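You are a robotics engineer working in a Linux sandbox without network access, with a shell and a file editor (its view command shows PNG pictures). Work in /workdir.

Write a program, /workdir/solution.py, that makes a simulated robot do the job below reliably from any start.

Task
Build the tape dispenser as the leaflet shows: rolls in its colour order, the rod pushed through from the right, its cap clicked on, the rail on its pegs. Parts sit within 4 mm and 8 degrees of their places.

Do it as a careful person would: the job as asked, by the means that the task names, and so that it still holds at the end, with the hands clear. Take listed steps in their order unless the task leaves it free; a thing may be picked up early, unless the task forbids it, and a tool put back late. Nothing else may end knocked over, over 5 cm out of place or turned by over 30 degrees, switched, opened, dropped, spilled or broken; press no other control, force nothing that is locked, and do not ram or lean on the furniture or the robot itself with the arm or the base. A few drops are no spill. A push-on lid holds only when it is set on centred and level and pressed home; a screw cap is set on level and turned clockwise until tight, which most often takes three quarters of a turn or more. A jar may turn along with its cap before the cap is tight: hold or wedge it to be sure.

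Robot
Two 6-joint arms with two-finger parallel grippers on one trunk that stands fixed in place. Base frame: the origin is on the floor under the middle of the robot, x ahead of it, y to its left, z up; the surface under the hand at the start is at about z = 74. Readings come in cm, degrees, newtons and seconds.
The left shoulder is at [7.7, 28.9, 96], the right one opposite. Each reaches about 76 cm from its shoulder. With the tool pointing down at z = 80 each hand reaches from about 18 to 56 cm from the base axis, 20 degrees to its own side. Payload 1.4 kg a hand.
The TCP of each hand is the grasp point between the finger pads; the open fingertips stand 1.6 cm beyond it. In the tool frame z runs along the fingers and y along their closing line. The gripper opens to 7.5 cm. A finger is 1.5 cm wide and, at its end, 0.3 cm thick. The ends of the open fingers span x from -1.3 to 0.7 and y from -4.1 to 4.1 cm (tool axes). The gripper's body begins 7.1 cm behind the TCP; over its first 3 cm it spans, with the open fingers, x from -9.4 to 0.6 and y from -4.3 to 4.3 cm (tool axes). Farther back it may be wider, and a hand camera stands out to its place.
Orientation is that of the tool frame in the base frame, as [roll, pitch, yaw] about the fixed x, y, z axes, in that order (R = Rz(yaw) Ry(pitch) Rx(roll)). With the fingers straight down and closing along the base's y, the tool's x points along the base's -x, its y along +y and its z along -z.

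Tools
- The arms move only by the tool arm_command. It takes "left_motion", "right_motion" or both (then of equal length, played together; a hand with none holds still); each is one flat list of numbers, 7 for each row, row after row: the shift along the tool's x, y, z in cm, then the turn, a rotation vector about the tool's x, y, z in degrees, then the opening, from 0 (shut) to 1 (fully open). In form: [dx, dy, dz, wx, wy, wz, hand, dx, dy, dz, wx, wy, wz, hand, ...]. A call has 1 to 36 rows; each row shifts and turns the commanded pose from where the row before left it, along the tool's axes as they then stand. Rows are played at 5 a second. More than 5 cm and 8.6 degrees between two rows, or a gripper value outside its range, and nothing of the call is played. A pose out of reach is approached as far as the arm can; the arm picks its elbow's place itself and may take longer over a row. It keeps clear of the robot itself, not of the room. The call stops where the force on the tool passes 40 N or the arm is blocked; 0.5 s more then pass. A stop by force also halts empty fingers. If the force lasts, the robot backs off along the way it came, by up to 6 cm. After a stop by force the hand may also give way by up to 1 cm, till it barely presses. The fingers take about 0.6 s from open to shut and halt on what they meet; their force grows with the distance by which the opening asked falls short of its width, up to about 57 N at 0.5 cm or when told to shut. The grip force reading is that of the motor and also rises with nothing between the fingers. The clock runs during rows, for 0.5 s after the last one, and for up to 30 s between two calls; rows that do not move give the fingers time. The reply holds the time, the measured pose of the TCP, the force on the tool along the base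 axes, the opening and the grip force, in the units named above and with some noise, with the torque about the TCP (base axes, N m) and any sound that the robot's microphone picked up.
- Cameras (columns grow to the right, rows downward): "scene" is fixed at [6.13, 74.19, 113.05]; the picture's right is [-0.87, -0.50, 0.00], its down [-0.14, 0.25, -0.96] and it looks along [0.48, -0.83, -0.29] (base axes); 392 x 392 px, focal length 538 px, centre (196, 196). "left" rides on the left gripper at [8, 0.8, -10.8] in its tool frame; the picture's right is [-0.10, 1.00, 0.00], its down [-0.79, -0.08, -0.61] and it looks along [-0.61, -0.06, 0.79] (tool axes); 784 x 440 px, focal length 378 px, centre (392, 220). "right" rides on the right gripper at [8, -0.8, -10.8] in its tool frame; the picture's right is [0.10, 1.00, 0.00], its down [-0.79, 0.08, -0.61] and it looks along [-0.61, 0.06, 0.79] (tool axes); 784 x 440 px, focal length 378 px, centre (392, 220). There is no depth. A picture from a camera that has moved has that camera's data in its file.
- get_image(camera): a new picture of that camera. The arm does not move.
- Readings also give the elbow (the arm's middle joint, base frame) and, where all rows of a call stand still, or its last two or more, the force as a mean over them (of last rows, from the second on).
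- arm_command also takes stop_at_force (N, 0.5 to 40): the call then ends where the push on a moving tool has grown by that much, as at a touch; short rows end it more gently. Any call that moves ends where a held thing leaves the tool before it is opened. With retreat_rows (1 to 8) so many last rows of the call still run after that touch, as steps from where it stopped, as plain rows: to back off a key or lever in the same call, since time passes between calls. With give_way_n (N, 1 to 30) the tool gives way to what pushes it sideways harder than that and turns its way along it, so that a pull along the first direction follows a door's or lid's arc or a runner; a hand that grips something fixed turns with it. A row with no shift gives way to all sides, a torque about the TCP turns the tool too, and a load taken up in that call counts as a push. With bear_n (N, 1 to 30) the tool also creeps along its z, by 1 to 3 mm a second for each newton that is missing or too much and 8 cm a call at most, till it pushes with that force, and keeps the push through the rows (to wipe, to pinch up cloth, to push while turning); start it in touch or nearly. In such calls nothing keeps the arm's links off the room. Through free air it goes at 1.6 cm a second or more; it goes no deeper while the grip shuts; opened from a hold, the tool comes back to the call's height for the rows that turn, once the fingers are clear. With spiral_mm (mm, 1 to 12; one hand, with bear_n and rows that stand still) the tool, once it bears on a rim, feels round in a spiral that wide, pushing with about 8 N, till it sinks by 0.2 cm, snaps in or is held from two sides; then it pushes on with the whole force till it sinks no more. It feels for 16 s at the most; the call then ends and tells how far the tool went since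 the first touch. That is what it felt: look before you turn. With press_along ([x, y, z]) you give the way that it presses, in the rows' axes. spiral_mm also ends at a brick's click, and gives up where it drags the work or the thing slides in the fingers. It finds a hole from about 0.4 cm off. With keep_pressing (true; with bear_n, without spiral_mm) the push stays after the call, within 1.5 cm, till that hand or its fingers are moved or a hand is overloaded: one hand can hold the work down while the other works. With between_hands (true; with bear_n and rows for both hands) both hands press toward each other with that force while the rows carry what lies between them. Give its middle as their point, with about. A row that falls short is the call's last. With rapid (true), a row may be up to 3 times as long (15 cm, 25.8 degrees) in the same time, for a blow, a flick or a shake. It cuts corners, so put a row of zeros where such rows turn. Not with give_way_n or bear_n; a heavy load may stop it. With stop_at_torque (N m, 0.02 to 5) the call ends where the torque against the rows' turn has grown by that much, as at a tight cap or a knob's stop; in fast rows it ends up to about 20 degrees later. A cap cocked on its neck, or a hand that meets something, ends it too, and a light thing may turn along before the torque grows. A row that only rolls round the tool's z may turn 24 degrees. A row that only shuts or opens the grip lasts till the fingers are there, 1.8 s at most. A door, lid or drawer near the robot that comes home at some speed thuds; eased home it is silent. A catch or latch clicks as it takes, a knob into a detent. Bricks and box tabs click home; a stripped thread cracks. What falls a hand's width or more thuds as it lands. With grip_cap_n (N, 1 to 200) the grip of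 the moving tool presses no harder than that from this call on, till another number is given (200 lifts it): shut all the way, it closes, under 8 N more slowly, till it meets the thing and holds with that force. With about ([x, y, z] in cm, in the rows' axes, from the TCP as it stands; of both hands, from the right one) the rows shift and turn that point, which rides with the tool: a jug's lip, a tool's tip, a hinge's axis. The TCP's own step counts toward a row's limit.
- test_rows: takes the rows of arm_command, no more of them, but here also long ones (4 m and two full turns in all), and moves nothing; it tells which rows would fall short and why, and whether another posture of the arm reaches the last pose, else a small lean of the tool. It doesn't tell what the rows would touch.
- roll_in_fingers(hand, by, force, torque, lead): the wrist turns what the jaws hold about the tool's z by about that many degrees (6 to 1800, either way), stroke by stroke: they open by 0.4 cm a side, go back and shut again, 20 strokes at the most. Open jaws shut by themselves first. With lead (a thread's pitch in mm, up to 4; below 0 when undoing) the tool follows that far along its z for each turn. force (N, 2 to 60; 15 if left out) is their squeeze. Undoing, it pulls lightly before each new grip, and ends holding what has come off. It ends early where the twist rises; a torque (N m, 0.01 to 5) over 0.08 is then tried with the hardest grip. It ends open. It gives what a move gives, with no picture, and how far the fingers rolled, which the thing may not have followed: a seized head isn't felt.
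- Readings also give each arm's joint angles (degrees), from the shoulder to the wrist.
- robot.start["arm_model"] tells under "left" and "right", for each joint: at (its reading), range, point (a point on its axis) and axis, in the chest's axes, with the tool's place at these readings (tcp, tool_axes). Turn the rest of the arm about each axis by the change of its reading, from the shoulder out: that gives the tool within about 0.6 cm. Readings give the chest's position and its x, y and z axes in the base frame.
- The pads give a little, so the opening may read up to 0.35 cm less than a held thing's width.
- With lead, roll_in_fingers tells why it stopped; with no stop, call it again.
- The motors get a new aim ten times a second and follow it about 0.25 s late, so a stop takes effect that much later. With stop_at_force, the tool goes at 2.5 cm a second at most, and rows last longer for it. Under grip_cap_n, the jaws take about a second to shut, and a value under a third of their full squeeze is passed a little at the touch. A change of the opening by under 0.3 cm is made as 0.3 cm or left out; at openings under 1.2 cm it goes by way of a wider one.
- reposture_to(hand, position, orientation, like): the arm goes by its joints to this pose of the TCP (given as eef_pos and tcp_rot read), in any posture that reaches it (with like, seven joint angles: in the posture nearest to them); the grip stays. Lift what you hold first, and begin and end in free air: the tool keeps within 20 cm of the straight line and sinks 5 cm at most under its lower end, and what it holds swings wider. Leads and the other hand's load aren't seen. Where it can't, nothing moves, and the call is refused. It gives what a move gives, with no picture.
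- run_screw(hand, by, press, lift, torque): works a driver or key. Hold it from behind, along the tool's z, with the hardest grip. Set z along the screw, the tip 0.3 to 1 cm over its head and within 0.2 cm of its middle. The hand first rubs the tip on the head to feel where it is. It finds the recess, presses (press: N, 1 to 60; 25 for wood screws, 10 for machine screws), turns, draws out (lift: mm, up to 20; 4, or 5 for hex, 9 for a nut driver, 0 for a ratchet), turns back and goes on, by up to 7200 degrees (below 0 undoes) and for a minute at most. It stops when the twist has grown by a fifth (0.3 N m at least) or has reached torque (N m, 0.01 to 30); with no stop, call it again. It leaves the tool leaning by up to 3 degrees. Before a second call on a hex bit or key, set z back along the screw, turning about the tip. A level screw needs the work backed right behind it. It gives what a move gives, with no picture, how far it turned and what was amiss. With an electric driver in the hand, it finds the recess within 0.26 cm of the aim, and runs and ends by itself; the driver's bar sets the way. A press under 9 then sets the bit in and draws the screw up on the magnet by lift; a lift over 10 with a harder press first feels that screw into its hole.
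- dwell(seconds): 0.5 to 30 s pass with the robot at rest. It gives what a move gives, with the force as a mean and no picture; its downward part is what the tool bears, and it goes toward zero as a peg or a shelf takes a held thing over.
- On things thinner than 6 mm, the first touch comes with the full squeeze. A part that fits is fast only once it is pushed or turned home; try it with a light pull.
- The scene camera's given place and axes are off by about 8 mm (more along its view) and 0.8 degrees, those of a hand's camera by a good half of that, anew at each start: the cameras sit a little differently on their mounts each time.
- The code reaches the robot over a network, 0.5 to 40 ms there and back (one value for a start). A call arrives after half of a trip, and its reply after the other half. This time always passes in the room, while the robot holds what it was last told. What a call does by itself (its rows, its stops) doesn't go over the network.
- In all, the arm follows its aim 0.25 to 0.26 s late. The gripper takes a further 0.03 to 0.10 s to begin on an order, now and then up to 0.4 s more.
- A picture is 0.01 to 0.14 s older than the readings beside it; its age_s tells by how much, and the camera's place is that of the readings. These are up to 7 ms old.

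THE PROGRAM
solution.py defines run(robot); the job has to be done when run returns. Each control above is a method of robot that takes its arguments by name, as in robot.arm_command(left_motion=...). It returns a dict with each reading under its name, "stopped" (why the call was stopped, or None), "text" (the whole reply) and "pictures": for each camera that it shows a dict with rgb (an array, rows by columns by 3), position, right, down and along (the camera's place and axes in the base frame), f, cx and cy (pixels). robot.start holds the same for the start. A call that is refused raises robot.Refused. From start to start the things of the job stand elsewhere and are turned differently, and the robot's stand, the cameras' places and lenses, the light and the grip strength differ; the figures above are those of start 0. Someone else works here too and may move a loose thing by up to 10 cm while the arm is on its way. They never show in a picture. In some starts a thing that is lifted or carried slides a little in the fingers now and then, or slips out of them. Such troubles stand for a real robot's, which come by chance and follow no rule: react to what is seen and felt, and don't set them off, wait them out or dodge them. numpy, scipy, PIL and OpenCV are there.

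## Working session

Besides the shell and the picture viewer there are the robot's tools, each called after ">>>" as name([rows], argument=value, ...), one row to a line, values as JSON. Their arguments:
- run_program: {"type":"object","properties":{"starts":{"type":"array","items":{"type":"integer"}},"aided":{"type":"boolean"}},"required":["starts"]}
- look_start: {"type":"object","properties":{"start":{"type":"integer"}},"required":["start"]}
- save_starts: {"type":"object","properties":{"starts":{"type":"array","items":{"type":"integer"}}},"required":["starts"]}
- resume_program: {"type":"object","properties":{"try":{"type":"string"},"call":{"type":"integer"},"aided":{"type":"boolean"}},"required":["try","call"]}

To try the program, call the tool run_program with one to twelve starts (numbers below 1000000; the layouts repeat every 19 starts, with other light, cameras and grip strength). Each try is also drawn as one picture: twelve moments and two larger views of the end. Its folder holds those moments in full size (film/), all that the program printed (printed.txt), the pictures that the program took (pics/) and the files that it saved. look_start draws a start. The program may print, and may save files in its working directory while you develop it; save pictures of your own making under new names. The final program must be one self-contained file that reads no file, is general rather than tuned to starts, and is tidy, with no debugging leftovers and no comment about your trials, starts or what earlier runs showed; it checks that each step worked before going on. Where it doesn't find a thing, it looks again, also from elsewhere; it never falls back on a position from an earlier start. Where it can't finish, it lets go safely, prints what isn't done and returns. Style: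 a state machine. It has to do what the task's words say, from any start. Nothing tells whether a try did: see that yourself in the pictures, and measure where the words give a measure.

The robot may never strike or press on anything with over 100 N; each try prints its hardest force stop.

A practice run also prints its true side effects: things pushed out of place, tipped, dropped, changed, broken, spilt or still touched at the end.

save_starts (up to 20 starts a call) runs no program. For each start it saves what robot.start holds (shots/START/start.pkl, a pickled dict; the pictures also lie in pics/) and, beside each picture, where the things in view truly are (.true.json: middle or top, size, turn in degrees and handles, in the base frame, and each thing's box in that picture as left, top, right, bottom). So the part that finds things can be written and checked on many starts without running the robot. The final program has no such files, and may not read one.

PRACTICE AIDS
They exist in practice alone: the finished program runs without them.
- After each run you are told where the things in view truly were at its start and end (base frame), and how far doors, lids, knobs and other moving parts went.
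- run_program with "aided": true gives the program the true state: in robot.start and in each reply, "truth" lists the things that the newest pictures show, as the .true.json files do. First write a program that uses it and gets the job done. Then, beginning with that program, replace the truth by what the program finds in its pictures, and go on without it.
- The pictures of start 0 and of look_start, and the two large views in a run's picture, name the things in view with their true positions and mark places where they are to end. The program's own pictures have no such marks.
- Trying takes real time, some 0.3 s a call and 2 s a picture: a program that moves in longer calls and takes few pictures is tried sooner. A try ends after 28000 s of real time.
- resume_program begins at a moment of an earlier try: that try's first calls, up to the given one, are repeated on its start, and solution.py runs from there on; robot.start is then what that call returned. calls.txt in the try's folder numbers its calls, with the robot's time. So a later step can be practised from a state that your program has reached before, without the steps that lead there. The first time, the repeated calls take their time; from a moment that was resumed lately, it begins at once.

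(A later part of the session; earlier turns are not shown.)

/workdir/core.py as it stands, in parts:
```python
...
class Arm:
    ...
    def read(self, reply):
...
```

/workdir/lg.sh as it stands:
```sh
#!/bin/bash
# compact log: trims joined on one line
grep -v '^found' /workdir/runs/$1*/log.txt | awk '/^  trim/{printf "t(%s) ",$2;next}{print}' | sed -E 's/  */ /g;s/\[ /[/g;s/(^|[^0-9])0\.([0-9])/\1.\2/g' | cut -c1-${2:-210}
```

>>> run_program(starts=[39,41,42,44,45,53,55,56])

```text
start 39: the program ran to its end; ended at 989 s after 591 calls; force stops 0; side effects: none; picture: runs/057_start39/film.png
truly, at the start (base frame, cm): dispenser base middle [38.3, -3.0, 76.8], turned 150.0 degrees; divider middle [40.3, 35.0, 78.5], turned -91.0 degrees; divider middle [40.3, 31.0, 78.5], turned -91.0 degrees; divider middle [40.2, 27.0, 78.5], turned -91.0 degrees; divider middle [40.2, 23.0, 78.5], turned -91.0 degrees; divider middle [40.1, 19.0, 78.5], turned -91.0 degrees; divider middle [40.1, 15.0, 78.5], turned -91.0 degrees; washi tape middle [25.9, -30.5, 77.2], turned 178.0 degrees; washi tape middle [25.8, -41.7, 77.2], turned 178.0 degrees; washi tape middle [26.1, -19.3, 77.2], turned 178.0 degrees; washi tape middle [25.9, -36.1, 77.2], turned 178.0 degrees; washi tape middle [26.0, -24.9, 77.2], turned 178.0 degrees; dispenser rod middle [43.9, -30.3, 76.2], turned -95.0 degrees; front rail middle [23.3, -1.8, 76.3], turned -91.0 degrees; end cap middle [27.1, 19.2, 76.2], turned -91.0 degrees; blue project board middle [31.8, -3.4, 75.1], turned -91.0 degrees
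truly, at the end (base frame, cm): dispenser base middle [33.6, 2.5, 76.8], turned -95.0 degrees; divider middle [35.6, 10.8, 80.0], turned 86.0 degrees; divider middle [35.3, 7.4, 80.0], turned -95.0 degrees; divider middle [35.0, 4.1, 80.0], turned -95.0 degrees; divider middle [34.7, 0.7, 80.0], turned -95.0 degrees; divider middle [34.4, -2.7, 80.0], turned -95.0 degrees; divider middle [34.1, -6.1, 80.0], turned -95.0 degrees; washi tape middle [35.4, 8.9, 79.8], turned -5.0 degrees; washi tape middle [35.1, 5.7, 79.8], turned -5.0 degrees; washi tape middle [34.9, 2.6, 79.8], turned -5.0 degrees; washi tape middle [34.5, -1.0, 79.8], turned -5.0 degrees; washi tape middle [34.2, -4.2, 79.8], turned -5.0 degrees; dispenser rod middle [34.9, 2.1, 79.8], turned -5.0 degrees; front rail middle [30.0, 2.8, 79.0], turned -95.0 degrees; end cap middle [35.8, 12.3, 79.8], turned 175.0 degrees; blue project board middle [31.8, -3.2, 75.1], turned -91.0 degrees
The dispenser is built.

start 41: the program ran to its end; ended at 1037 s after 617 calls; force stops 0; side effects: none; picture: runs/057_start41/film.png
truly, at the start (base frame, cm): dispenser base middle [36.9, -11.3, 76.8], turned -90.0 degrees; divider middle [41.7, 36.0, 78.5], turned -90.0 degrees; divider middle [41.6, 32.0, 78.5], turned -90.0 degrees; divider middle [41.6, 28.0, 78.5], turned -90.0 degrees; divider middle [41.6, 24.0, 78.5], turned -90.0 degrees; divider middle [41.5, 20.0, 78.5], turned -90.0 degrees; divider middle [41.5, 16.0, 78.5], turned -90.0 degrees; washi tape middle [27.7, -29.6, 77.2], turned 175.0 degrees; washi tape middle [27.6, -40.8, 77.2], turned 175.0 degrees; washi tape middle [27.8, -18.4, 77.2], turned 175.0 degrees; washi tape middle [27.7, -35.2, 77.2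], turned 175.0 degrees; washi tape middle [27.7, -24.0, 77.2], turned 175.0 degrees; dispenser rod middle [45.7, -29.3, 76.2], turned -92.0 degrees; front rail middle [24.0, 4.9, 76.3], turned -59.0 degrees; end cap middle [28.5, 20.1, 76.2], turned -90.0 degrees; blue project board middle [33.4, -2.5, 75.1], turned -90.0 degrees
truly, at the end (base frame, cm): dispenser base middle [37.6, 2.7, 76.8], turned -95.0 degrees; divider middle [39.6, 11.0, 80.0], turned 85.0 degrees; divider middle [39.3, 7.7, 80.0], turned 85.0 degrees; divider middle [39.0, 4.3, 80.0], turned -95.0 degrees; divider middle [38.7, 0.8, 80.0], turned -95.0 degrees; divider middle [38.3, -2.5, 80.0], turned -95.0 degrees; divider middle [38.0, -5.9, 80.0], turned -95.0 degrees; washi tape middle [39.4, 9.3, 79.8], turned -5.0 degrees; washi tape middle [39.1, 6.0, 79.8], turned -5.0 degrees; washi tape middle [38.8, 2.8, 79.8], turned -5.0 degrees; washi tape middle [38.5, -0.7, 79.8], turned -5.0 degrees; washi tape middle [38.2, -4.2, 79.8], turned 175.0 degrees; dispenser rod middle [38.8, 2.2, 79.8], turned -5.0 degrees; front rail middle [34.0, 3.1, 79.0], turned -96.0 degrees; end cap middle [39.7, 12.4, 79.8], turned 175.0 degrees; folded teal t-shirt middle [49.6, -63.2, 77.1], turned -89.0 degrees
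The dispenser is built.

start 42: the program ran to its end; ended at 1104 s after 614 calls; force stops 0; side effects: none; picture: runs/057_start42/film.png
truly, at the start (base frame, cm): dispenser base middle [53.1, 7.2, 76.8], turned 103.0 degrees; divider middle [49.4, 46.9, 78.5], turned -90.0 degrees; divider middle [49.4, 42.9, 78.5], turned -90.0 degrees; divider middle [49.5, 38.9, 78.5], turned -90.0 degrees; divider middle [49.5, 34.9, 78.5], turned -90.0 degrees; divider middle [49.5, 30.9, 78.5], turned -90.0 degrees; divider middle [49.6, 26.9, 78.5], turned -90.0 degrees; washi tape middle [36.4, -18.9, 77.2], turned 178.0 degrees; washi tape middle [36.5, -30.1, 77.2], turned 178.0 degrees; washi tape middle [36.4, -7.7, 77.2], turned 178.0 degrees; washi tape middle [36.5, -24.5, 77.2], turned 178.0 degrees; washi tape middle [36.4, -13.3, 77.2], turned 178.0 degrees; dispenser rod middle [54.4, -18.2, 76.2], turned -98.0 degrees; front rail middle [35.0, 18.8, 76.3], turned -69.0 degrees; end cap middle [36.5, 30.8, 76.2], turned -90.0 degrees; blue project board middle [41.7, 8.4, 75.1], turned -90.0 degrees
truly, at the end (base frame, cm): dispenser base middle [28.1, 3.3, 76.8], turned -94.0 degrees; divider middle [29.9, 11.6, 80.0], turned 86.0 degrees; divider middle [29.7, 8.3, 80.0], turned 87.0 degrees; divider middle [29.5, 4.9, 80.0], turned 86.0 degrees; divider middle [29.3, 1.5, 80.0], turned 86.0 degrees; divider middle [29.1, -1.9, 80.0], turned -94.0 degrees; divider middle [28.8, -5.3, 80.0], turned -93.0 degrees; washi tape middle [29.8, 10.0, 79.8], turned -4.0 degrees; washi tape middle [29.6, 6.5, 79.8], turned -4.0 degrees; washi tape middle [29.3, 3.3, 79.8], turned 176.0 degrees; washi tape middle [29.2, -0.1,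 79.8], turned -4.0 degrees; washi tape middle [28.9, -3.4, 79.8], turned -4.0 degrees; dispenser rod middle [29.4, 2.7, 79.8], turned 177.0 degrees; front rail middle [24.6, 3.5, 79.0], turned -94.0 degrees; end cap middle [30.0, 13.0, 79.8], turned 177.0 degrees; blue project board middle [41.7, 8.4, 75.1], turned -90.0 degrees
set_cap: the cap does not slide onto the rod
The dispenser is built.

start 44: the program ran to its end; ended at 1089 s after 495 calls; force stops 0; side effects: none; picture: runs/057_start44/film.png
truly, at the start (base frame, cm): dispenser base middle [37.6, 14.1, 76.8], turned -144.0 degrees; divider middle [41.3, 46.6, 78.5], turned -90.0 degrees; divider middle [41.3, 42.6, 78.5], turned -90.0 degrees; divider middle [41.3, 38.6, 78.5], turned -90.0 degrees; divider middle [41.2, 34.6, 78.5], turned -90.0 degrees; divider middle [41.2, 30.6, 78.5], turned -90.0 degrees; divider middle [41.2, 26.6, 78.5], turned -90.0 degrees; washi tape middle [27.3, -19.0, 77.2], turned -178.0 degrees; washi tape middle [27.2, -30.2, 77.2], turned -178.0 degrees; washi tape middle [27.4, -7.8, 77.2], turned -178.0 degrees; washi tape middle [27.3, -24.6, 77.2], turned -178.0 degrees; washi tape middle [27.4, -13.4, 77.2], turned -178.0 degrees; dispenser rod middle [45.3, -18.6, 76.2], turned -93.0 degrees; front rail middle [22.9, 21.3, 76.3], turned -99.0 degrees; end cap middle [28.2, 30.7, 76.2], turned -90.0 degrees; blue project board middle [33.0, 8.2, 75.1], turned -90.0 degrees
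truly, at the end (base frame, cm): dispenser base middle [37.5, 1.3, 76.8], turned -94.0 degrees; divider middle [39.3, 9.7, 80.0], turned 86.0 degrees; divider middle [39.1, 6.5, 80.0], turned 86.0 degrees; divider middle [38.8, 2.9, 80.0], turned 86.0 degrees; divider middle [38.6, -0.5, 80.0], turned 86.0 degrees; divider middle [38.4, -3.9, 80.0], turned -94.0 degrees; divider middle [38.2, -7.3, 80.0], turned 86.0 degrees; washi tape middle [39.2, 8.1, 79.8], turned -4.0 degrees; washi tape middle [38.5, -2.1, 79.8], turned -4.0 degrees; washi tape middle [38.3, -5.5, 79.8], turned 176.0 degrees; dispenser rod middle [45.3, -18.6, 76.2], turned -149.0 degrees; front rail middle [22.9, 21.2, 76.3], turned -99.0 degrees; end cap middle [28.2, 30.7, 76.2], turned -91.0 degrees; folded teal t-shirt middle [49.6, -53.2, 77.1], turned -89.0 degrees; blue project board middle [33.0, 8.2, 75.1], turned -90.0 degrees; folded teal t-shirt middle [49.9, -52.8, 75.0], turned -91.0 degrees
set_divider: the divider does not sit in its place
set_roll: the pink roll does not sit in its place
survey: the pink roll is not to be seen
survey: the pink roll is not to be seen
survey: the pink roll is not to be seen
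survey: the pink roll is not to be seen
Not done: the pink roll is not built in; the rod is not built in; the cap is not built in; the rail is not built in; the rod is not home; the cap is not clicked on.

start 45: the program ran to its end; ended at 943 s after 555 calls; force stops 0; side effects: none; picture: runs/057_start45/film.png
truly, at the start (base frame, cm): dispenser base middle [38.0, -2.9, 76.8], turned -90.0 degrees; divider middle [40.5, 34.1, 78.5], turned -90.0 degrees; divider middle [40.5, 30.1, 78.5], turned -90.0 degrees; divider middle [40.5, 26.1, 78.5], turned -90.0 degrees; divider middle [40.6, 22.1, 78.5], turned -90.0 degrees; divider middle [40.6, 18.1, 78.5], turned -90.0 degrees; divider middle [40.6, 14.1, 78.5], turned -90.0 degrees; washi tape middle [27.4, -31.7, 77.2], turned -180.0 degrees; washi tape middle [27.4, -42.9, 77.2], turned -180.0 degrees; washi tape middle [27.3, -20.5, 77.2], turned -180.0 degrees; washi tape middle [27.4, -37.3, 77.2], turned -180.0 degrees; washi tape middle [27.3, -26.1, 77.2], turned -180.0 degrees; dispenser rod middle [45.4, -31.1, 76.2], turned -91.0 degrees; front rail middle [29.2, -2.7, 76.3], turned 92.0 degrees; end cap middle [27.6, 18.0, 76.2], turned -90.0 degrees; blue project board middle [32.7, -4.5, 75.1], turned -90.0 degrees
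truly, at the end (base frame, cm): dispenser base middle [30.5, 1.8, 76.8], turned -94.0 degrees; divider middle [32.3, 10.1, 80.0], turned 86.0 degrees; divider middle [32.0, 6.8, 80.0], turned -94.0 degrees; divider middle [31.8, 3.4, 80.0], turned -94.0 degrees; divider middle [31.6, 0.0, 80.0], turned -94.0 degrees; divider middle [31.3, -3.4, 80.0], turned -94.0 degrees; divider middle [31.1, -6.8, 80.0], turned -94.0 degrees; washi tape middle [32.2, 8.5, 79.8], turned -4.0 degrees; washi tape middle [32.0, 5.1, 79.8], turned 176.0 degrees; washi tape middle [31.7, 1.5, 79.8], turned -4.0 degrees; washi tape middle [31.4, -1.6, 79.8], turned 176.0 degrees; washi tape middle [31.2, -5.0, 79.8], turned 176.0 degrees; dispenser rod middle [31.7, 1.3, 79.8], turned -4.0 degrees; front rail middle [26.9, 2.1, 79.0], turned 86.0 degrees; end cap middle [32.4, 11.5, 79.8], turned -3.0 degrees; blue project board middle [32.7, -4.4, 75.1], turned -90.0 degrees
The dispenser is built.

start 53: the program ran to its end; ended at 1209 s after 670 calls; force stops 0; side effects: none; picture: runs/057_start53/film.png
truly, at the start (base frame, cm): dispenser base middle [37.6, 13.8, 76.8], turned 99.0 degrees; divider middle [40.2, 51.6, 78.5], turned -90.0 degrees; divider middle [40.2, 47.6, 78.5], turned -90.0 degrees; divider middle [40.2, 43.6, 78.5], turned -90.0 degrees; divider middle [40.2, 39.6, 78.5], turned -90.0 degrees; divider middle [40.2, 35.6, 78.5], turned -90.0 degrees; divider middle [40.2, 31.6, 78.5], turned -90.0 degrees; washi tape middle [26.8, -14.1, 77.2], turned 179.0 degrees; washi tape middle [26.8, -25.3, 77.2], turned 179.0 degrees; washi tape middle [26.8, -2.9, 77.2], turned 179.0 degrees; washi tape middle [26.8, -19.7, 77.2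], turned 179.0 degrees; washi tape middle [26.8, -8.5, 77.2], turned 179.0 degrees; dispenser rod middle [44.8, -13.6, 76.2], turned -93.0 degrees; front rail middle [21.2, 14.3, 76.3], turned -63.0 degrees; end cap middle [27.2, 35.6, 76.2], turned -90.0 degrees; blue project board middle [32.2, 13.1, 75.1], turned -90.0 degrees
truly, at the end (base frame, cm): dispenser base middle [36.9, 2.0, 76.8], turned -95.0 degrees; divider middle [38.8, 10.4, 80.0], turned 85.0 degrees; divider middle [38.6, 7.1, 80.0], turned 85.0 degrees; divider middle [38.3, 3.6, 80.0], turned 85.0 degrees; divider middle [38.0, 0.2, 80.0], turned 85.0 degrees; divider middle [37.7, -3.1, 80.0], turned 86.0 degrees; divider middle [37.5, -6.5, 80.0], turned -95.0 degrees; washi tape middle [38.7, 8.9, 79.8], turned -5.0 degrees; washi tape middle [38.4, 5.1, 79.8], turned -5.0 degrees; washi tape middle [38.1, 2.1, 79.8], turned -5.0 degrees; washi tape middle [37.8, -1.5, 79.8], turned -5.0 degrees; washi tape middle [37.6, -4.6, 79.8], turned 175.0 degrees; dispenser rod middle [38.2, 1.5, 79.8], turned -5.0 degrees; front rail middle [33.3, 2.3, 79.0], turned -95.0 degrees; end cap middle [39.0, 11.7, 79.8], turned -5.0 degrees; folded teal t-shirt middle [49.6, -48.2, 77.1], turned -89.0 degrees
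set_cap: the cap does not slide onto the rod
The dispenser is built.

start 55: the program ran to its end; ended at 1000 s after 603 calls; force stops 0; side effects: none; picture: runs/057_start55/film.png
truly, at the start (base frame, cm): dispenser base middle [43.2, -5.8, 76.8], turned 71.0 degrees; divider middle [45.6, 29.0, 78.5], turned -89.0 degrees; divider middle [45.7, 25.0, 78.5], turned -89.0 degrees; divider middle [45.7, 21.0, 78.5], turned -89.0 degrees; divider middle [45.8, 17.0, 78.5], turned -89.0 degrees; divider middle [45.8, 13.0, 78.5], turned -89.0 degrees; divider middle [45.9, 9.0, 78.5], turned -89.0 degrees; washi tape middle [32.9, -36.8, 77.2], turned -179.0 degrees; washi tape middle [33.0, -48.0, 77.2], turned -179.0 degrees; washi tape middle [32.8, -25.6, 77.2], turned -179.0 degrees; washi tape middle [33.0, -42.4, 77.2], turned -179.0 degrees; washi tape middle [32.8, -31.2, 77.2], turned -179.0 degrees; dispenser rod middle [50.9, -36.1, 76.2], turned -93.0 degrees; front rail middle [31.7, -11.7, 76.3], turned -93.0 degrees; end cap middle [32.8, 12.9, 76.2], turned -89.0 degrees; blue project board middle [38.1, -9.6, 75.1], turned -89.0 degrees
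truly, at the end (base frame, cm): dispenser base middle [32.3, -0.3, 76.8], turned -94.0 degrees; divider middle [34.1, 8.0, 80.0], turned -94.0 degrees; divider middle [33.9, 4.7, 80.0], turned -94.0 degrees; divider middle [33.7, 1.4, 80.0], turned -94.0 degrees; divider middle [33.4, -2.0, 80.0], turned -94.0 degrees; divider middle [33.2, -5.4, 80.0], turned -94.0 degrees; divider middle [32.9, -8.9, 80.0], turned -94.0 degrees; washi tape middle [33.9, 6.5, 79.8], turned 176.0 degrees; washi tape middle [33.7, 3.1, 79.8], turned -4.0 degrees; washi tape middle [33.5, -0.1, 79.8], turned 176.0 degrees; washi tape middle [33.3, -3.6, 79.8], turned -4.0 degrees; washi tape middle [33.0, -7.0, 79.8], turned -4.0 degrees; dispenser rod middle [33.6, -0.8, 79.8], turned -4.0 degrees; front rail middle [28.7, 0.0, 79.0], turned -94.0 degrees; end cap middle [34.3, 9.4, 79.8], turned -4.0 degrees; blue project board middle [38.1, -9.4, 75.1], turned -89.0 degrees
Not done: the cap is not seen to sit in its place.

start 56: the program ran to its end; ended at 1080 s after 629 calls; force stops 0; side effects: none; picture: runs/057_start56/film.png
truly, at the start (base frame, cm): dispenser base middle [43.8, -12.8, 76.8], turned -91.0 degrees; divider middle [41.0, 29.1, 78.5], turned -91.0 degrees; divider middle [41.0, 25.1, 78.5], turned -91.0 degrees; divider middle [41.0, 21.1, 78.5], turned -91.0 degrees; divider middle [40.9, 17.1, 78.5], turned -91.0 degrees; divider middle [40.9, 13.1, 78.5], turned -91.0 degrees; divider middle [40.8, 9.1, 78.5], turned -91.0 degrees; washi tape middle [26.9, -36.5, 77.2], turned 175.0 degrees; washi tape middle [26.8, -47.7, 77.2], turned 175.0 degrees; washi tape middle [27.0, -25.3, 77.2], turned 175.0 degrees; washi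 tape middle [26.9, -42.1, 77.2], turned 175.0 degrees; washi tape middle [27.0, -30.9, 77.2], turned 175.0 degrees; dispenser rod middle [44.9, -36.2, 76.2], turned -98.0 degrees; front rail middle [21.9, -6.3, 76.3], turned 102.0 degrees; end cap middle [27.9, 13.2, 76.2], turned -91.0 degrees; blue project board middle [32.7, -9.3, 75.1], turned -91.0 degrees
truly, at the end (base frame, cm): dispenser base middle [29.5, -0.1, 76.8], turned -95.0 degrees; divider middle [31.4, 8.3, 80.0], turned -95.0 degrees; divider middle [31.2, 4.8, 80.0], turned -95.0 degrees; divider middle [30.8, 1.5, 80.0], turned -95.0 degrees; divider middle [30.5, -1.9, 80.0], turned -95.0 degrees; divider middle [30.2, -5.3, 80.0], turned -95.0 degrees; divider middle [30.0, -8.5, 80.0], turned -95.0 degrees; washi tape middle [31.2, 6.3, 79.8], turned 175.0 degrees; washi tape middle [31.0, 3.3, 79.8], turned -5.0 degrees; washi tape middle [30.7, 0.0, 79.8], turned -5.0 degrees; washi tape middle [30.4, -3.6, 79.8], turned 175.0 degrees; washi tape middle [30.1, -6.8, 79.8], turned -5.0 degrees; dispenser rod middle [30.7, -0.5, 79.8], turned -5.0 degrees; front rail middle [25.9, 0.2, 79.0], turned 85.0 degrees; end cap middle [31.6, 9.7, 79.8], turned -5.0 degrees; blue project board middle [32.7, -9.3, 75.1], turned -91.0 degrees
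set_divider: the divider cannot be held steady over its place
The dispenser is built.
```

```bash
cd /workdir; ls runs/057_start44 runs/057_start44/film | head -30; for s in 44; do ./lg.sh 057_start$s 170 | grep -B7 -m2 "^TROUBLE"; done; ./lg.sh 057_start55 170 | grep -E "^final (cap|rod)"
```

```text
runs/057_start44:
calls.txt
ck.pkl
film
film.png
keep.pkl
log.txt
pics
printed.txt
solution.py
trace.pkl

runs/057_start44/film:
00_0s.png
01_41s.png
02_93s.png
03_147s.png
04_194s.png
05_278s.png
06_349s.png
07_486s.png
08_606s.png
09_832s.png
10_976s.png
11_1089s.png
hold [0. -.02 -.02 .7 -.03 -.21] .95 147 [.02 .05 .02 .39 .27 .47]
track [-0. -0. -.02] .99 70 
poise [-.07 -.03 -.03 -.06 -.07 -.03 -.07 -.04 -.04 -.06 -.08 -.04]
guided [-.19 -.15 1.34 -.21 -.23 -.17] None
look 20 left True [-.03 .06 -.07] 175.00
track [.03 -.02 -.25] .74 46 
seated divider [-.13 -.23 .01 4.03 -.39 .01] .11 139
TROUBLE set_divider the divider does not sit in its place
--
track [-.03 -.1 .02] 1.00 10 -2.7/.92 5.4/.87 -.9/.90 5.4/1.00 5.7/.63 5.4/.95
poise [-.05 -.09 -.17]
guided [-.06 .16 .06 .55 -.05 -.1 ] None
guided [-.04 .04 .2 .2 -.15 .14] None
look 83 right True [0. -.15 -.11] 733.80
track [.06 .01 .29] .79 39 -.1/1.00 -3.6/.77 -3.2/.97 -4.0/.87 -.4/.71 -2.0/.95
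seated pink roll [-.45 .15 -.04 -.54 .06 .92] .98 44
TROUBLE set_roll the pink roll does not sit in its place
final rod [-.01 -.11 .01 -.23 .02 -.03] .93 29
final cap [.1 -.21 .03 .08 -.01 .02] 1.00 47
final rod [-.05 -.33 .02 -.35 .03 -.12] .96 28
final cap [.12 -.43 .02 .34 -.02 -.03] 1.00 46
```

```bash
cd /workdir && ./lg.sh 057_start44 170 | sed -n '/^look 76 /,/^look 84 /p' | cut -c1-140; echo; ./lg.sh 057_start44 170 | sed -n '/^look 17 /,/^look 20 /p'| cut -c1-140; python3 kv.py 057_start44 2 0.8 19 20 82 83
```

```text
look 76 right True [-.1 .02 -.08] 683.30
hold [.03 -.03 .13 .67 .06 -.31] 1.00 64 [.05 .03 .05 .65 0. .98]
track [-.05 -.09 .03] 1.00 15 -2.8/.90 5.3/.84 .7/.89 5.3/.94 5.4/.92 -3.9/.77
poise [-.2 .06 .62]
t(1.84) t(.30) look 77 right True [-.03 -.03 -.09] 688.20
hold [0. 0. -0. .1 -.03 .07] .98 64 [.05 .02 .05 .63 0. .98]
track [-.05 -.09 0. ] 1.00 15 -2.8/.76 5.2/.80 .6/.90 1.8/.73 5.5/.95 -3.9/.77
poise [.15 -.06 .04]
guided [-.04 .18 .2 .6 -.44 .23] None
guided [-.05 .15 .14 .16 .08 -.06] None
look 78 right True [-.03 -.03 -.09] 697.90
track [-.03 -.06 -.27] .80 25 -3.0/.94 5.4/.92 -1.2/1.00 5.3/.96 5.7/.68 5.5/.95
seated yellow roll [-.09 .14 .08 .06 -.01 .02] 1.00 78
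== set_roll call 315 t 697.90
chose pink roll right .68 .54
look 79 right True [.07 -.08 -.01] 703.10
relocate pink roll [-.05 -0. .05 -.01 -0. -.05] 1.00 89
at grasp [-.13 .17 -.12 .2 .12 -.3 ]
gripped 2.50 16.00 [-.2 .08 -.28 .31 .5 -.42]
lifted 2.50 [.11 .02 .13 .14 -.15 -.24] [1.1, 1.1, -4.1]
look 80 right True [-.1 0. -.09] 715.40
hold [.07 -.07 .18 -.39 -.02 .15] .94 63 [.06 .03 .06 .64 0. 1. ]
track [-.01 .16 .11] .00 0 -2.6/.98 5.2/1.00 -.9/.91 5.6/1.00 5.4/.66 5.4/.96
poise [.31 -.4 .68]
t(1.16) t(.62) look 81 right True [-.05 .02 .1 ] 720.10
hold [-0. -.01 0. -.05 .04 -.09] 1.00 63 [.05 .03 .06 .63 0. .98]
track [-.03 -.09 .03] 1.00 10 -2.7/.94 1.4/.57 -1.0/.93 5.1/.00 5.7/.70 5.3/.91
poise [.09 .18 .03]
t(.22) look 82 right True [-.06 -.01 -.07] 722.70
hold [-0. 0. 0. .06 -.02 .05] 1.00 63 [.05 .03 .05 .63 0. .99]
track [-.03 -.1 .02] 1.00 10 -2.7/.92 5.4/.87 -.9/.90 5.4/1.00 5.7/.63 5.4/.95
poise [-.05 -.09 -.17]
guided [-.06 .16 .06 .55 -.05 -.1 ] None
guided [-.04 .04 .2 .2 -.15 .14] None
look 83 right True [0. -.15 -.11] 733.80
track [.06 .01 .29] .79 39 -.1/1.00 -3.6/.77 -3.2/.97 -4.0/.87 -.4/.71 -2.0/.95
seated pink roll [-.45 .15 -.04 -.54 .06 .92] .98 44
TROUBLE set_roll the pink roll does not sit in its place
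== recover call 334 t 733.80
== survey call 334 t 733.80
look 84 left True [-.04 .02 .07] 744.00
```

View /workdir/v/a.png

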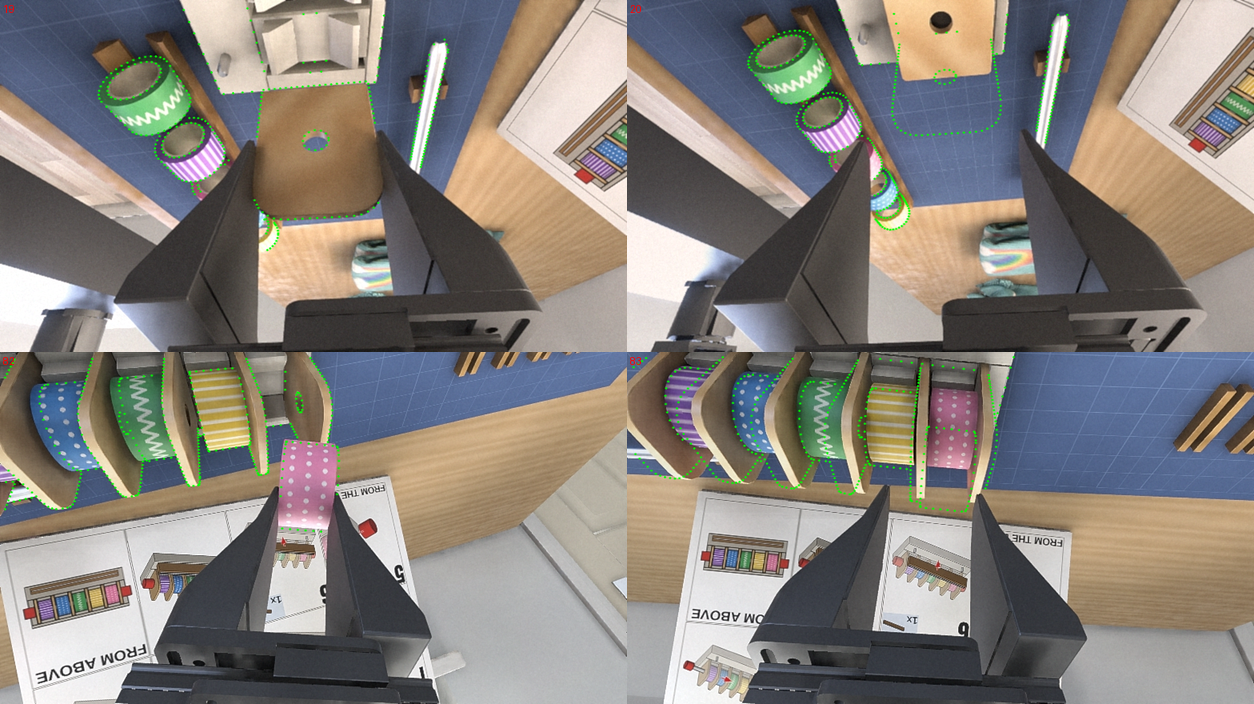

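```bash
cd /workdir && ./lg.sh 057_start44 170 | sed -n '/^look 84 /,/^TROUBLE/p' | grep -v ^look | cut -c1-140 | head -8; for s in 39 41 42 44 45 53 55 56; do echo -n "$s: "; grep "^seated.*roll" runs/057_start$s/log.txt | sed -E 's/.*\[ *([^ ]+) +([^ ]+) +([^ ]+) .*\] (.*)/(\1 \2 \3 \4)/' | tr '\n' ' '; echo; done;  for s in 42 53; do ./lg.sh 057_start$s 200 | sed -n '/^== set_cap/,/^TROUBLE/p' | grep -v "^look\|^track" | sed -n '1,/^TROUBLE/p' | tail -26 | cut -c1-150; done
```

```text
relocate base [-.32 .03 0. 0. 0. 1.08] .98 925
relocate pink roll [-.17 .01 -.01 -0. -0. .64] .02 211
relocate rod [.01 0. .01 -.02 -0. -.12] .95 643
relocate cap [0. -0. -0. 0. 0. -.15] .99 463
relocate rail [-0. -0. 0. 0. 0. .02] .97 532
relocate base [0. 0. 0. 0. 0. .08] .94 1591
relocate rod [-0. 0. -0. -0. -0. -.02] .96 1212
relocate cap [0. 0. 0. 0. 0. .12] .99 706
39: (-0.08 0.15 0.08 0.99 89) (-0.05 0.19 0.05 0.98 94) (-0.07 -0.16 0.04 1.00 89) (-0.07 -0.13 0.06 1.00 89) (-0.08 0.08 0.07 1.00 89) 
41: (-0.08 -0.12 0.08 0.99 89) (-0.01 0.27 -0. 0.98 94) (-0.09 0.06 0.04 1.00 89) (-0.01 0.15 0.02 1.00 61) (-0.09 -0.11 -0.04 1.00 89) 
42: (-0.01 0.23 0.01 1.00 94) (-0.06 -0.26 0.04 0.99 89) (-0.08 0.01 0.04 1.00 89) (-0.02 0.07 0.02 1.00 59) (-0.06 0.07 0.08 1.00 73) 
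44: (-0.08 0.18 0.11 0.98 56) (-0.06 0.12 0.07 0.98 56) (-0.09 0.13 0.11 1.00 89) (-0.09 0.14 0.08 1.00 78) (-0.45 0.15 -0.04 0.98 44) 
45: (-0.12 -0.22 0.13 0.88 89) (-0.07 -0.08 0.08 0.97 94) (-0.11 -0.27 0.1 1.00 89) (-0.08 0.06 0.11 0.99 89) (-0.09 0.02 0.08 1.00 89) 
53: (-0.11 0.28 0.18 0.96 89) (-0.1 0.11 0.14 0.99 89) (-0.12 0.09 0.11 1.00 89) (-0.08 0.17 0.13 0.98 56) (-0.13 0.08 0.12 1.00 56) 
55: (-0.15 -0.18 0.14 0.82 89) (-0.09 -0.22 0.11 0.97 89) (-0.13 -0.23 0.1 1.00 89) (-0.09 0.23 0.15 1.00 89) (-0.1 0.11 0.1 0.98 89) 
56: (-0.07 0.16 0.13 0.95 56) (-0.11 -0. 0.09 0.97 89) (-0.06 -0.03 0.09 1.00 89) (-0.1 0.2 0.1 0.97 89) (-0.1 0.18 0.1 0.93 56) 
at grasp [-.05 -.07 0. .3 -0. -.22]
gripped 2.26 53.20 [.04 -.06 .01 .41 -.3 -.37]
lifted 2.26 [.22 -.02 .15 .37 -.41 -.32] [-2.9, .2, -1.1]
hold [-.02 -.09 .09 -.18 .01 -.13] .86 50 [.04 .17 .19 3.43 0. 1.32]
poise [-.27 2.7 .42]
t(.87) look 98 left True [-.09 -0. .04] 827.60
hold [0. -.01 0. -.11 .01 -.03] .86 50 [.04 .18 .19 3.39 0. 1.32]
poise [.06 .24 -0. ]
 vice .0 -.4 -2.04 .27 [.07 .01 .17 -.34] [-.02 -.17 -.16 .07] [2.0, .1, -2.5] 
 vice .0 -.4 -1.70 .01 [-.11 -.05 .82 -.26] [-.08 -.17 -.29 -.05] [-.4, 1.6, -.9] 
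 vice .6 -.3 -1.56 -.12 [-.12 -.04 .79 .44] [-.05 -.11 -.43 -.07] [-1.8, 3.0, -.2] 
 vice 1.7 .0 -1.52 -.16 [-.11 -.01 .7 .4 ] [-.06 -.12 -.38 -.05] [-1.5, 3.5, -.2] 
 vice 2.9 .3 -1.46 -.18 [-.08 .01 .6 .35] [-.1 -.09 -.29 -.02] [-2.4, 4.3, .2] 
 vice 4.1 .7 -1.36 -.23 [-.03 -.01 .35 -.07] [-.17 -.08 -.28 .12] [-2.7, 5.4, .4] 
 vice 5.2 1.0 -1.35 -.23 [-.03 -.01 .24 .18] [-.16 -.06 -.18 .12] [-.9, 7.9, 1.5] 
 vice 6.5 1.4 -1.35 -.26 [-.07 .01 .24 .13] [-.16 -.06 -.17 .1 ] [-1.4, 8.1, -.3] 
 vice 7.9 1.9 -1.34 -.28 [-.08 .02 .24 .08] [-.16 -.03 -.15 .07] [-1.5, 10.9, -.3] 
 vice 9.2 2.4 -1.31 -.30 [-.07 -0. .31 .23] [-.18 -.01 -.04 .14] [-1.4, 12.3, .3] 
 vice 10.4 2.9 -1.30 -.31 [-.1 .01 .39 .23] [-.17 .03 -.02 .1 ] [-.1, 13.1, .1] 
pressed 10 steps 10.4 N short 1.42 False
 vice 7.0 2.2 -1.40 -.16 [.08 .01 .24 -.81] [.02 .05 0. .1 ] [.8, 4.8, -.7] 
 vice 3.5 1.1 -1.47 -.09 [.16 -.01 .06 -.37] [.06 .02 -.03 .11] [-.9, 1.7, -.8] 
 vice .0 .2 -1.54 -.14 [.21 -.02 .06 .13] [.15 -.04 -.2 -.3 ] [3.2, -.5, -1.4] 
rod at [.12 -.7 -.12 -.21 -.08 -.1 ]
guided [.14 .19 .12 .29 -.61 -.02] None
TROUBLE set_cap the cap does not slide onto the rod
relocate cap [.02 .21 -.11 0. 0. .35] .84 116
at grasp [-0. .05 .01 .25 .18 -.02]
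gripped 2.26 46.00 [.03 .06 -.08 .25 .18 -.02]
lifted 2.26 [.19 .08 .21 .34 -.42 .03] [1.2, -.9, -2.6]
hold [.01 -.06 .08 -.67 .05 -.13] .87 52 [.04 .18 .18 3.21 0. 1.21]
poise [-.17 2.62 .73]
t(1.02) t(1.26) t(1.02) t(.45) look 101 left True [0. .08 .03] 907.20
hold [0. .02 0. -.2 .02 .07] .83 52 [.04 .18 .19 3.17 0. 1.2 ]
poise [0. .16 -.06]
 vice .0 -.3 -2.14 .18 [-.12 -.06 -.02 .32] [-.19 -0. -.01 .04] [-.3, 1.4, .0] 
 vice .4 -.3 -1.93 -.01 [-.13 -.11 .82 .42] [-.19 -.05 -.09 .04] [-1.1, 3.5, -.1] 
 vice 1.3 -.2 -1.87 -.04 [-.14 -.15 .91 .48] [-.21 -.04 -.18 .17] [-1.8, 2.2, -.4] 
 vice 2.5 -.1 -1.85 -.05 [-.13 -.13 .83 .35] [-.19 -.02 -.11 .17] [-2.7, 3.6, .1] 
 vice 3.8 -.1 -1.82 -.04 [-.11 -.05 .76 .07] [-.16 -.01 -.02 .16] [-4.8, 4.7, -.8] 
 vice 5.1 .0 -1.81 -.06 [-.07 -.03 .67 .08] [-.14 -.04 .05 .12] [1.0, 6.7, -.6] 
 vice 6.4 .1 -1.79 -.05 [-.06 -.05 .57 .07] [-.14 -.04 .05 .13] [-3.2, 7.3, -.3] 
 vice 7.7 .2 -1.77 -.05 [-.03 -.02 .56 .15] [-.12 -.04 .14 .04] [.5, 7.9, .4] 
 vice 8.9 .3 -1.76 -.06 [-.02 -.02 .46 .11] [-.12 -.03 .14 .03] [-5.0, 11.2, -.2] 
 vice 10.3 .4 -1.75 -.06 [-.01 .03 .47 .13] [-.08 .01 .23 .05] [-2.8, 12.7, -.2] 
pressed 9 steps 10.3 N short 1.61 False
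 vice 6.9 .3 -1.73 -.05 [.06 0. .55 -.53] [-.1 -.02 .04 -.08] [2.2, 3.9, -.9] 
 vice 3.4 .2 -1.69 -.02 [.1 -.02 -.11 -.33] [-.08 -.06 -.17 -.1 ] [1.1, 1.5, -.4] 
 vice .0 .0 -1.70 -.02 [.15 .05 -1.07 .1 ] [-.07 -.11 -.26 -0. ] [-2.5, .3, -.4] 
rod at [-.06 -.49 -.23 -.35 .45 -.28]
guided [.1 .07 -.02 .35 -.02 .17] None
TROUBLE set_cap the cap does not slide onto the rod
```

```bash
cd /workdir && python3 - <<'E'
import glob,re
for d in sorted(glob.glob('runs/049*')+glob.glob('runs/050*')+glob.glob('runs/057*')):
    L=open(d+'/log.txt').read().split('\n')
    for i,l in enumerate(L):
        if l.startswith('== set_cap'):
            seg=[]
            for m in L[i+1:]:
                if m.startswith('=='): break
                seg.append(m)
            v=[];
            for m in seg:
                if m.startswith('  vice'): v.append(m)
                if m.startswith('pressed'): pr=m;break
            else: continue
            num=lambda s:[float(x) for x in re.findall(r'-?\d+\.?\d*',s)]
            rel=[num(m)[:3] for m in seg if m.startswith('relocate cap')]
            hold=[num(m)[:3] for m in seg if m.startswith('hold')]
            rod=[num(m)[:3] for m in seg if m.startswith('rod at')]
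            print(d[5:],'rel',rel[-1:],'hold',hold[:1],'|',' '.join('%.0f@%.2f/%.2f'%(num(m)[0],num(m)[2]+num(m)[3],num(m)[5]) for m in v[:7]),'|',pr[8:],rod[-1:])
E
```

```text
049_start21 rel [[-0.01, 0.09, 0.06]] hold [[-0.02, 0.01, 0.04]] | 0@-1.98/0.04 0@-1.54/0.04 1@-1.33/0.08 | 2 steps 0.6 N short -0.13 False [[-0.07, 0.09, -0.06]]
049_start36 rel [[-0.02, 0.2, 0.07]] hold [[-0.01, -0.14, 0.06]] | 0@-1.75/0.06 0@-1.16/0.15 0@-0.50/0.10 0@-0.41/0.04 1@-0.41/0.04 2@-0.34/0.03 4@-0.33/0.03 | 11 steps 10.1 N short 0.09 False [[-0.01, -0.09, -0.1]]
050_start43 rel [[0.01, 0.06, 0.0]] hold [[0.0, -0.01, 0.07]] | 0@-1.60/0.00 0@-1.03/0.02 0@-0.59/0.05 0@-0.10/0.11 | 3 steps 0.3 N short -0.10 False [[-0.17, 0.0, -0.04]]
050_start51 rel [[0.21, 0.04, -0.14]] hold [[0.0, -0.05, 0.09]] | 0@-1.61/-0.05 0@-1.29/-0.01 1@-0.62/0.09 0@-0.33/0.06 1@-0.34/0.05 2@-0.31/0.05 3@-0.30/0.06 | 12 steps 11.1 N short -0.02 True [[0.04, -0.55, -0.14]]
050_start52 rel [[0.0, 0.1, 0.01]] hold [[0.0, -0.09, 0.04]] | 0@-1.52/0.07 0@-1.31/0.02 1@-0.70/0.08 1@-0.27/0.08 1@-0.26/0.00 2@-0.23/0.02 4@-0.22/0.01 | 11 steps 10.1 N short -0.01 False [[-0.13, -0.1, -0.18]]
057_start39 rel [[-0.01, -0.04, -0.04]] hold [[-0.01, -0.04, 0.18]] | 0@-1.85/0.06 0@-1.20/0.06 0@-0.51/0.09 0@-0.10/0.09 | 3 steps 0.0 N short -0.10 False [[0.02, 0.02, -0.14]]
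057_start41 rel [[-0.0, -0.03, -0.05]] hold [[-0.04, -0.04, 0.22]] | 0@-1.59/-0.05 0@-1.51/-0.11 1@-1.37/-0.05 2@-0.80/0.08 2@-0.04/0.09 | 4 steps 1.8 N short -0.15 False [[-0.1, -0.17, -0.2]]
057_start42 rel [[-0.01, 0.12, 0.03]] hold [[-0.02, -0.09, 0.09]] | 0@-1.77/0.01 0@-1.69/-0.05 1@-1.68/-0.04 2@-1.68/-0.01 3@-1.64/0.01 4@-1.59/-0.01 5@-1.58/-0.01 | 10 steps 10.4 N short 1.42 False [[0.12, -0.7, -0.12]]
057_start42 rel [] hold [[0.0, -0.0, -0.01]] | 0@-1.49/0.01 0@-1.07/0.06 0@-0.73/0.06 1@-0.71/0.07 2@-0.71/0.07 3@-0.70/0.08 5@-0.70/0.09 | 11 steps 11.2 N short -0.04 False [[0.16, -0.59, 0.24]]
057_start45 rel [[-0.0, 0.01, -0.03]] hold [[0.0, -0.05, 0.15]] | 0@-1.58/0.02 0@-1.25/0.01 0@-1.18/-0.02 1@-0.35/0.09 1@-0.20/0.09 | 4 steps 0.7 N short -0.00 False [[-0.03, -0.09, -0.26]]
057_start53 rel [[0.02, 0.21, -0.11]] hold [[0.01, -0.06, 0.08]] | 0@-1.96/-0.06 0@-1.94/-0.11 1@-1.91/-0.15 2@-1.90/-0.13 4@-1.86/-0.05 5@-1.87/-0.03 6@-1.84/-0.05 | 9 steps 10.3 N short 1.61 False [[-0.06, -0.49, -0.23]]
057_start53 rel [] hold [[0.0, -0.01, -0.0]] | 0@-1.66/0.03 0@-1.59/0.02 1@-1.30/0.05 2@-1.24/0.06 3@-0.60/0.14 3@-0.53/0.12 4@-0.52/0.13 | 11 steps 10.5 N short 0.25 False [[0.07, -0.71, -0.04]]
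057_start55 rel [[-0.01, 0.1, 0.02]] hold [[0.0, -0.17, 0.24]] | 0@-1.50/-0.02 0@-0.96/0.13 0@-0.41/0.09 0@-0.13/0.13 | 3 steps 0.2 N short -0.07 False [[-0.08, 0.19, -0.09]]
057_start56 rel [[0.0, 0.12, 0.03]] hold [[-0.01, -0.14, 0.11]] | 0@-1.71/0.10 0@-1.07/0.14 0@-0.45/0.10 0@-0.37/0.01 1@-0.34/-0.00 2@-0.31/0.02 4@-0.30/0.03 | 11 steps 10.2 N short 0.07 False [[-0.15, -0.16, -0.12]]
```

```bash
cd /workdir && cat > fin.py <<'E'
import glob,re,sys
for d in sorted(sum([glob.glob('runs/%s*'%r) for r in sys.argv[1:]],[])):
    L=[l for l in open(d+'/log.txt').read().split('\n') if l.startswith('final')]
    last={}
    k=max([i for i,l in enumerate(L) if 'pink' in l],default=None)
    if k is None: continue
    out=[]
    for l in L[k:]:
        n=[float(x) for x in re.findall(r'-?\d+\.?\d*',l)]
        out.append('%s %.2f'%(l.split()[1][:3],n[1])+('/%.1f'%n[3] if 'div' in l else ''))
    print(d[5:],' '.join(out).replace('0.','.').replace('div ',''))
E
python3 fin.py 049 050 057; ./lg.sh 057_start56 150 | sed -n '/^== inspect/,$p' | grep -E "^(==|track|at grasp|look)" | tail -22
```

```text
049_start36 pin .08 yel .17 gre .25 blu .24 pur .01 rod -.19 cap -.15 -.16/2.3 .01/-.0 .09/-1.1 .01/.1 .01/-.1 .03/-.2 rai .01
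050_start43 pin -.16 yel .07 gre .29 blu -.31 pur -.14 rod .14 cap .20 .07/-.6 .08/-.3 .08/-.3 .15/-2.3 .04/.3 .14/.2 rai .10
050_start51 pin .13 yel -.03 gre .25 blu -.12 pur .22 rod -.56 cap .00 .07/.6 .02/-.3 -.01/.0 .03/-.2 .00/.0 .03/-.2 rai .05
050_start52 pin .19 yel -.04 gre .15 blu -.01 pur .05 rod -.03 cap -.06 -.11/1.2 -.04/.1 -.04/.2 .07/1.0 -.03/.2 -.02/.1 rai -.01
057_start39 pin .00 yel -.27 gre .03 blu -.13 pur .02 rod -.10 cap -.18 -.18/.3 -.18/-.0 -.18/-.3 -.19/.0 -.12/.4 -.24/.2 rai -.15
057_start41 pin -.03 yel .05 gre .21 blu .16 pur .01 rod -.09 cap -.10 .03/.1 .00/.4 -.04/.2 -.03/-.2 .02/-.2 .04/-.4 rai .02
057_start42 pin .00 yel -.34 gre -.07 blu -.05 pur -.04 rod -.29 cap -.35 -.21/.2 -.24/.5 -.13/1.8 -.27/.4 -.19/.5 -.21/.2 rai -.20
057_start45 pin .00 yel -.19 gre -.32 blu .00 pur .04 rod -.19 cap -.29 -.03/1.3 -.13/.0 -.18/.2 -.16/.1 -.13/.1 -.12/.4 rai -.11
057_start53 pin .00 yel -.32 gre .05 blu -.13 pur .07 rod -.22 cap -.31 -.21/.1 -.13/.0 -.16/.1 -.08/.4 -.12/.7 -.06/.0 rai -.14
057_start55 pin .00 yel -.14 gre .13 blu -.01 pur -.04 rod -.33 cap -.43 -.16/.2 -.35/.6 -.19/-.0 -.29/-.1 -.22/-.2 -.21/.2 rai -.21
057_start56 pin -.25 yel .07 gre .20 blu -.01 pur .18 rod -.05 cap -.06 .01/.5 -.02/.3 -.09/.6 -.01/.1 -.04/-.2 .12/-1.6 rai -.04
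at grasp [-.01 .04 -.1 .12 -.14 .14]
look 139 left True [-.05 -.05 -.04] 989.90
track [-.01 -0. .03] .93 73 -.1/.88 .0/.88 .7/.95 -.2/.99 -.3/.91 -3.2/.84
look 140 right True [-.12 -.05 -.06] 1000.90
== set_rail call 590 t 1006.30
look 141 left True [-.11 .18 -.17] 1010.50
at grasp [.01 -.11 .01 -.18 .04 .09]
look 142 left True [-.19 .05 -.27] 1023.80
look 143 right True [.04 -.08 .1 ] 1026.80
track [.01 .13 .32] .38 154 -.1/.71 -.2/.73 .7/.74 -1.0/.56 1.4/.82 -3.6/.90
look 145 right True [-.06 -.07 .03] 1026.80
track [.09 .04 -.11] .72 136 -.1/.76 -.1/.87 .9/.81 2.1/.26 1.6/.87 -3.1/.87
look 147 right True [-.07 -.06 0. ] 1026.80
track [-0. .03 .07] .78 137 .1/.74 .2/.76 1.1/.81 -.1/.27 -.2/.88 -2.8/.83
look 148 left True [.01 .1 -.23] 1055.20
look 149 right True [-.11 -.06 -.04] 1026.80
track [-.52 .01 -.26] .51 196 .1/.77 .3/.69 1.0/.83 -1.1/.92 1.6/.88 -.2/.99
== inspect call 622 t 1055.20
look 150 left True [-.16 -.13 -.03] 1064.00
track [-.04 -.04 .24] .23 62 .1/.95 .3/.84 .9/.94 .2/.99 .1/.92 -1.9/.87
look 151 right True [-.15 -.02 -.06] 1074.90
== end call 629 t 1080.20
```

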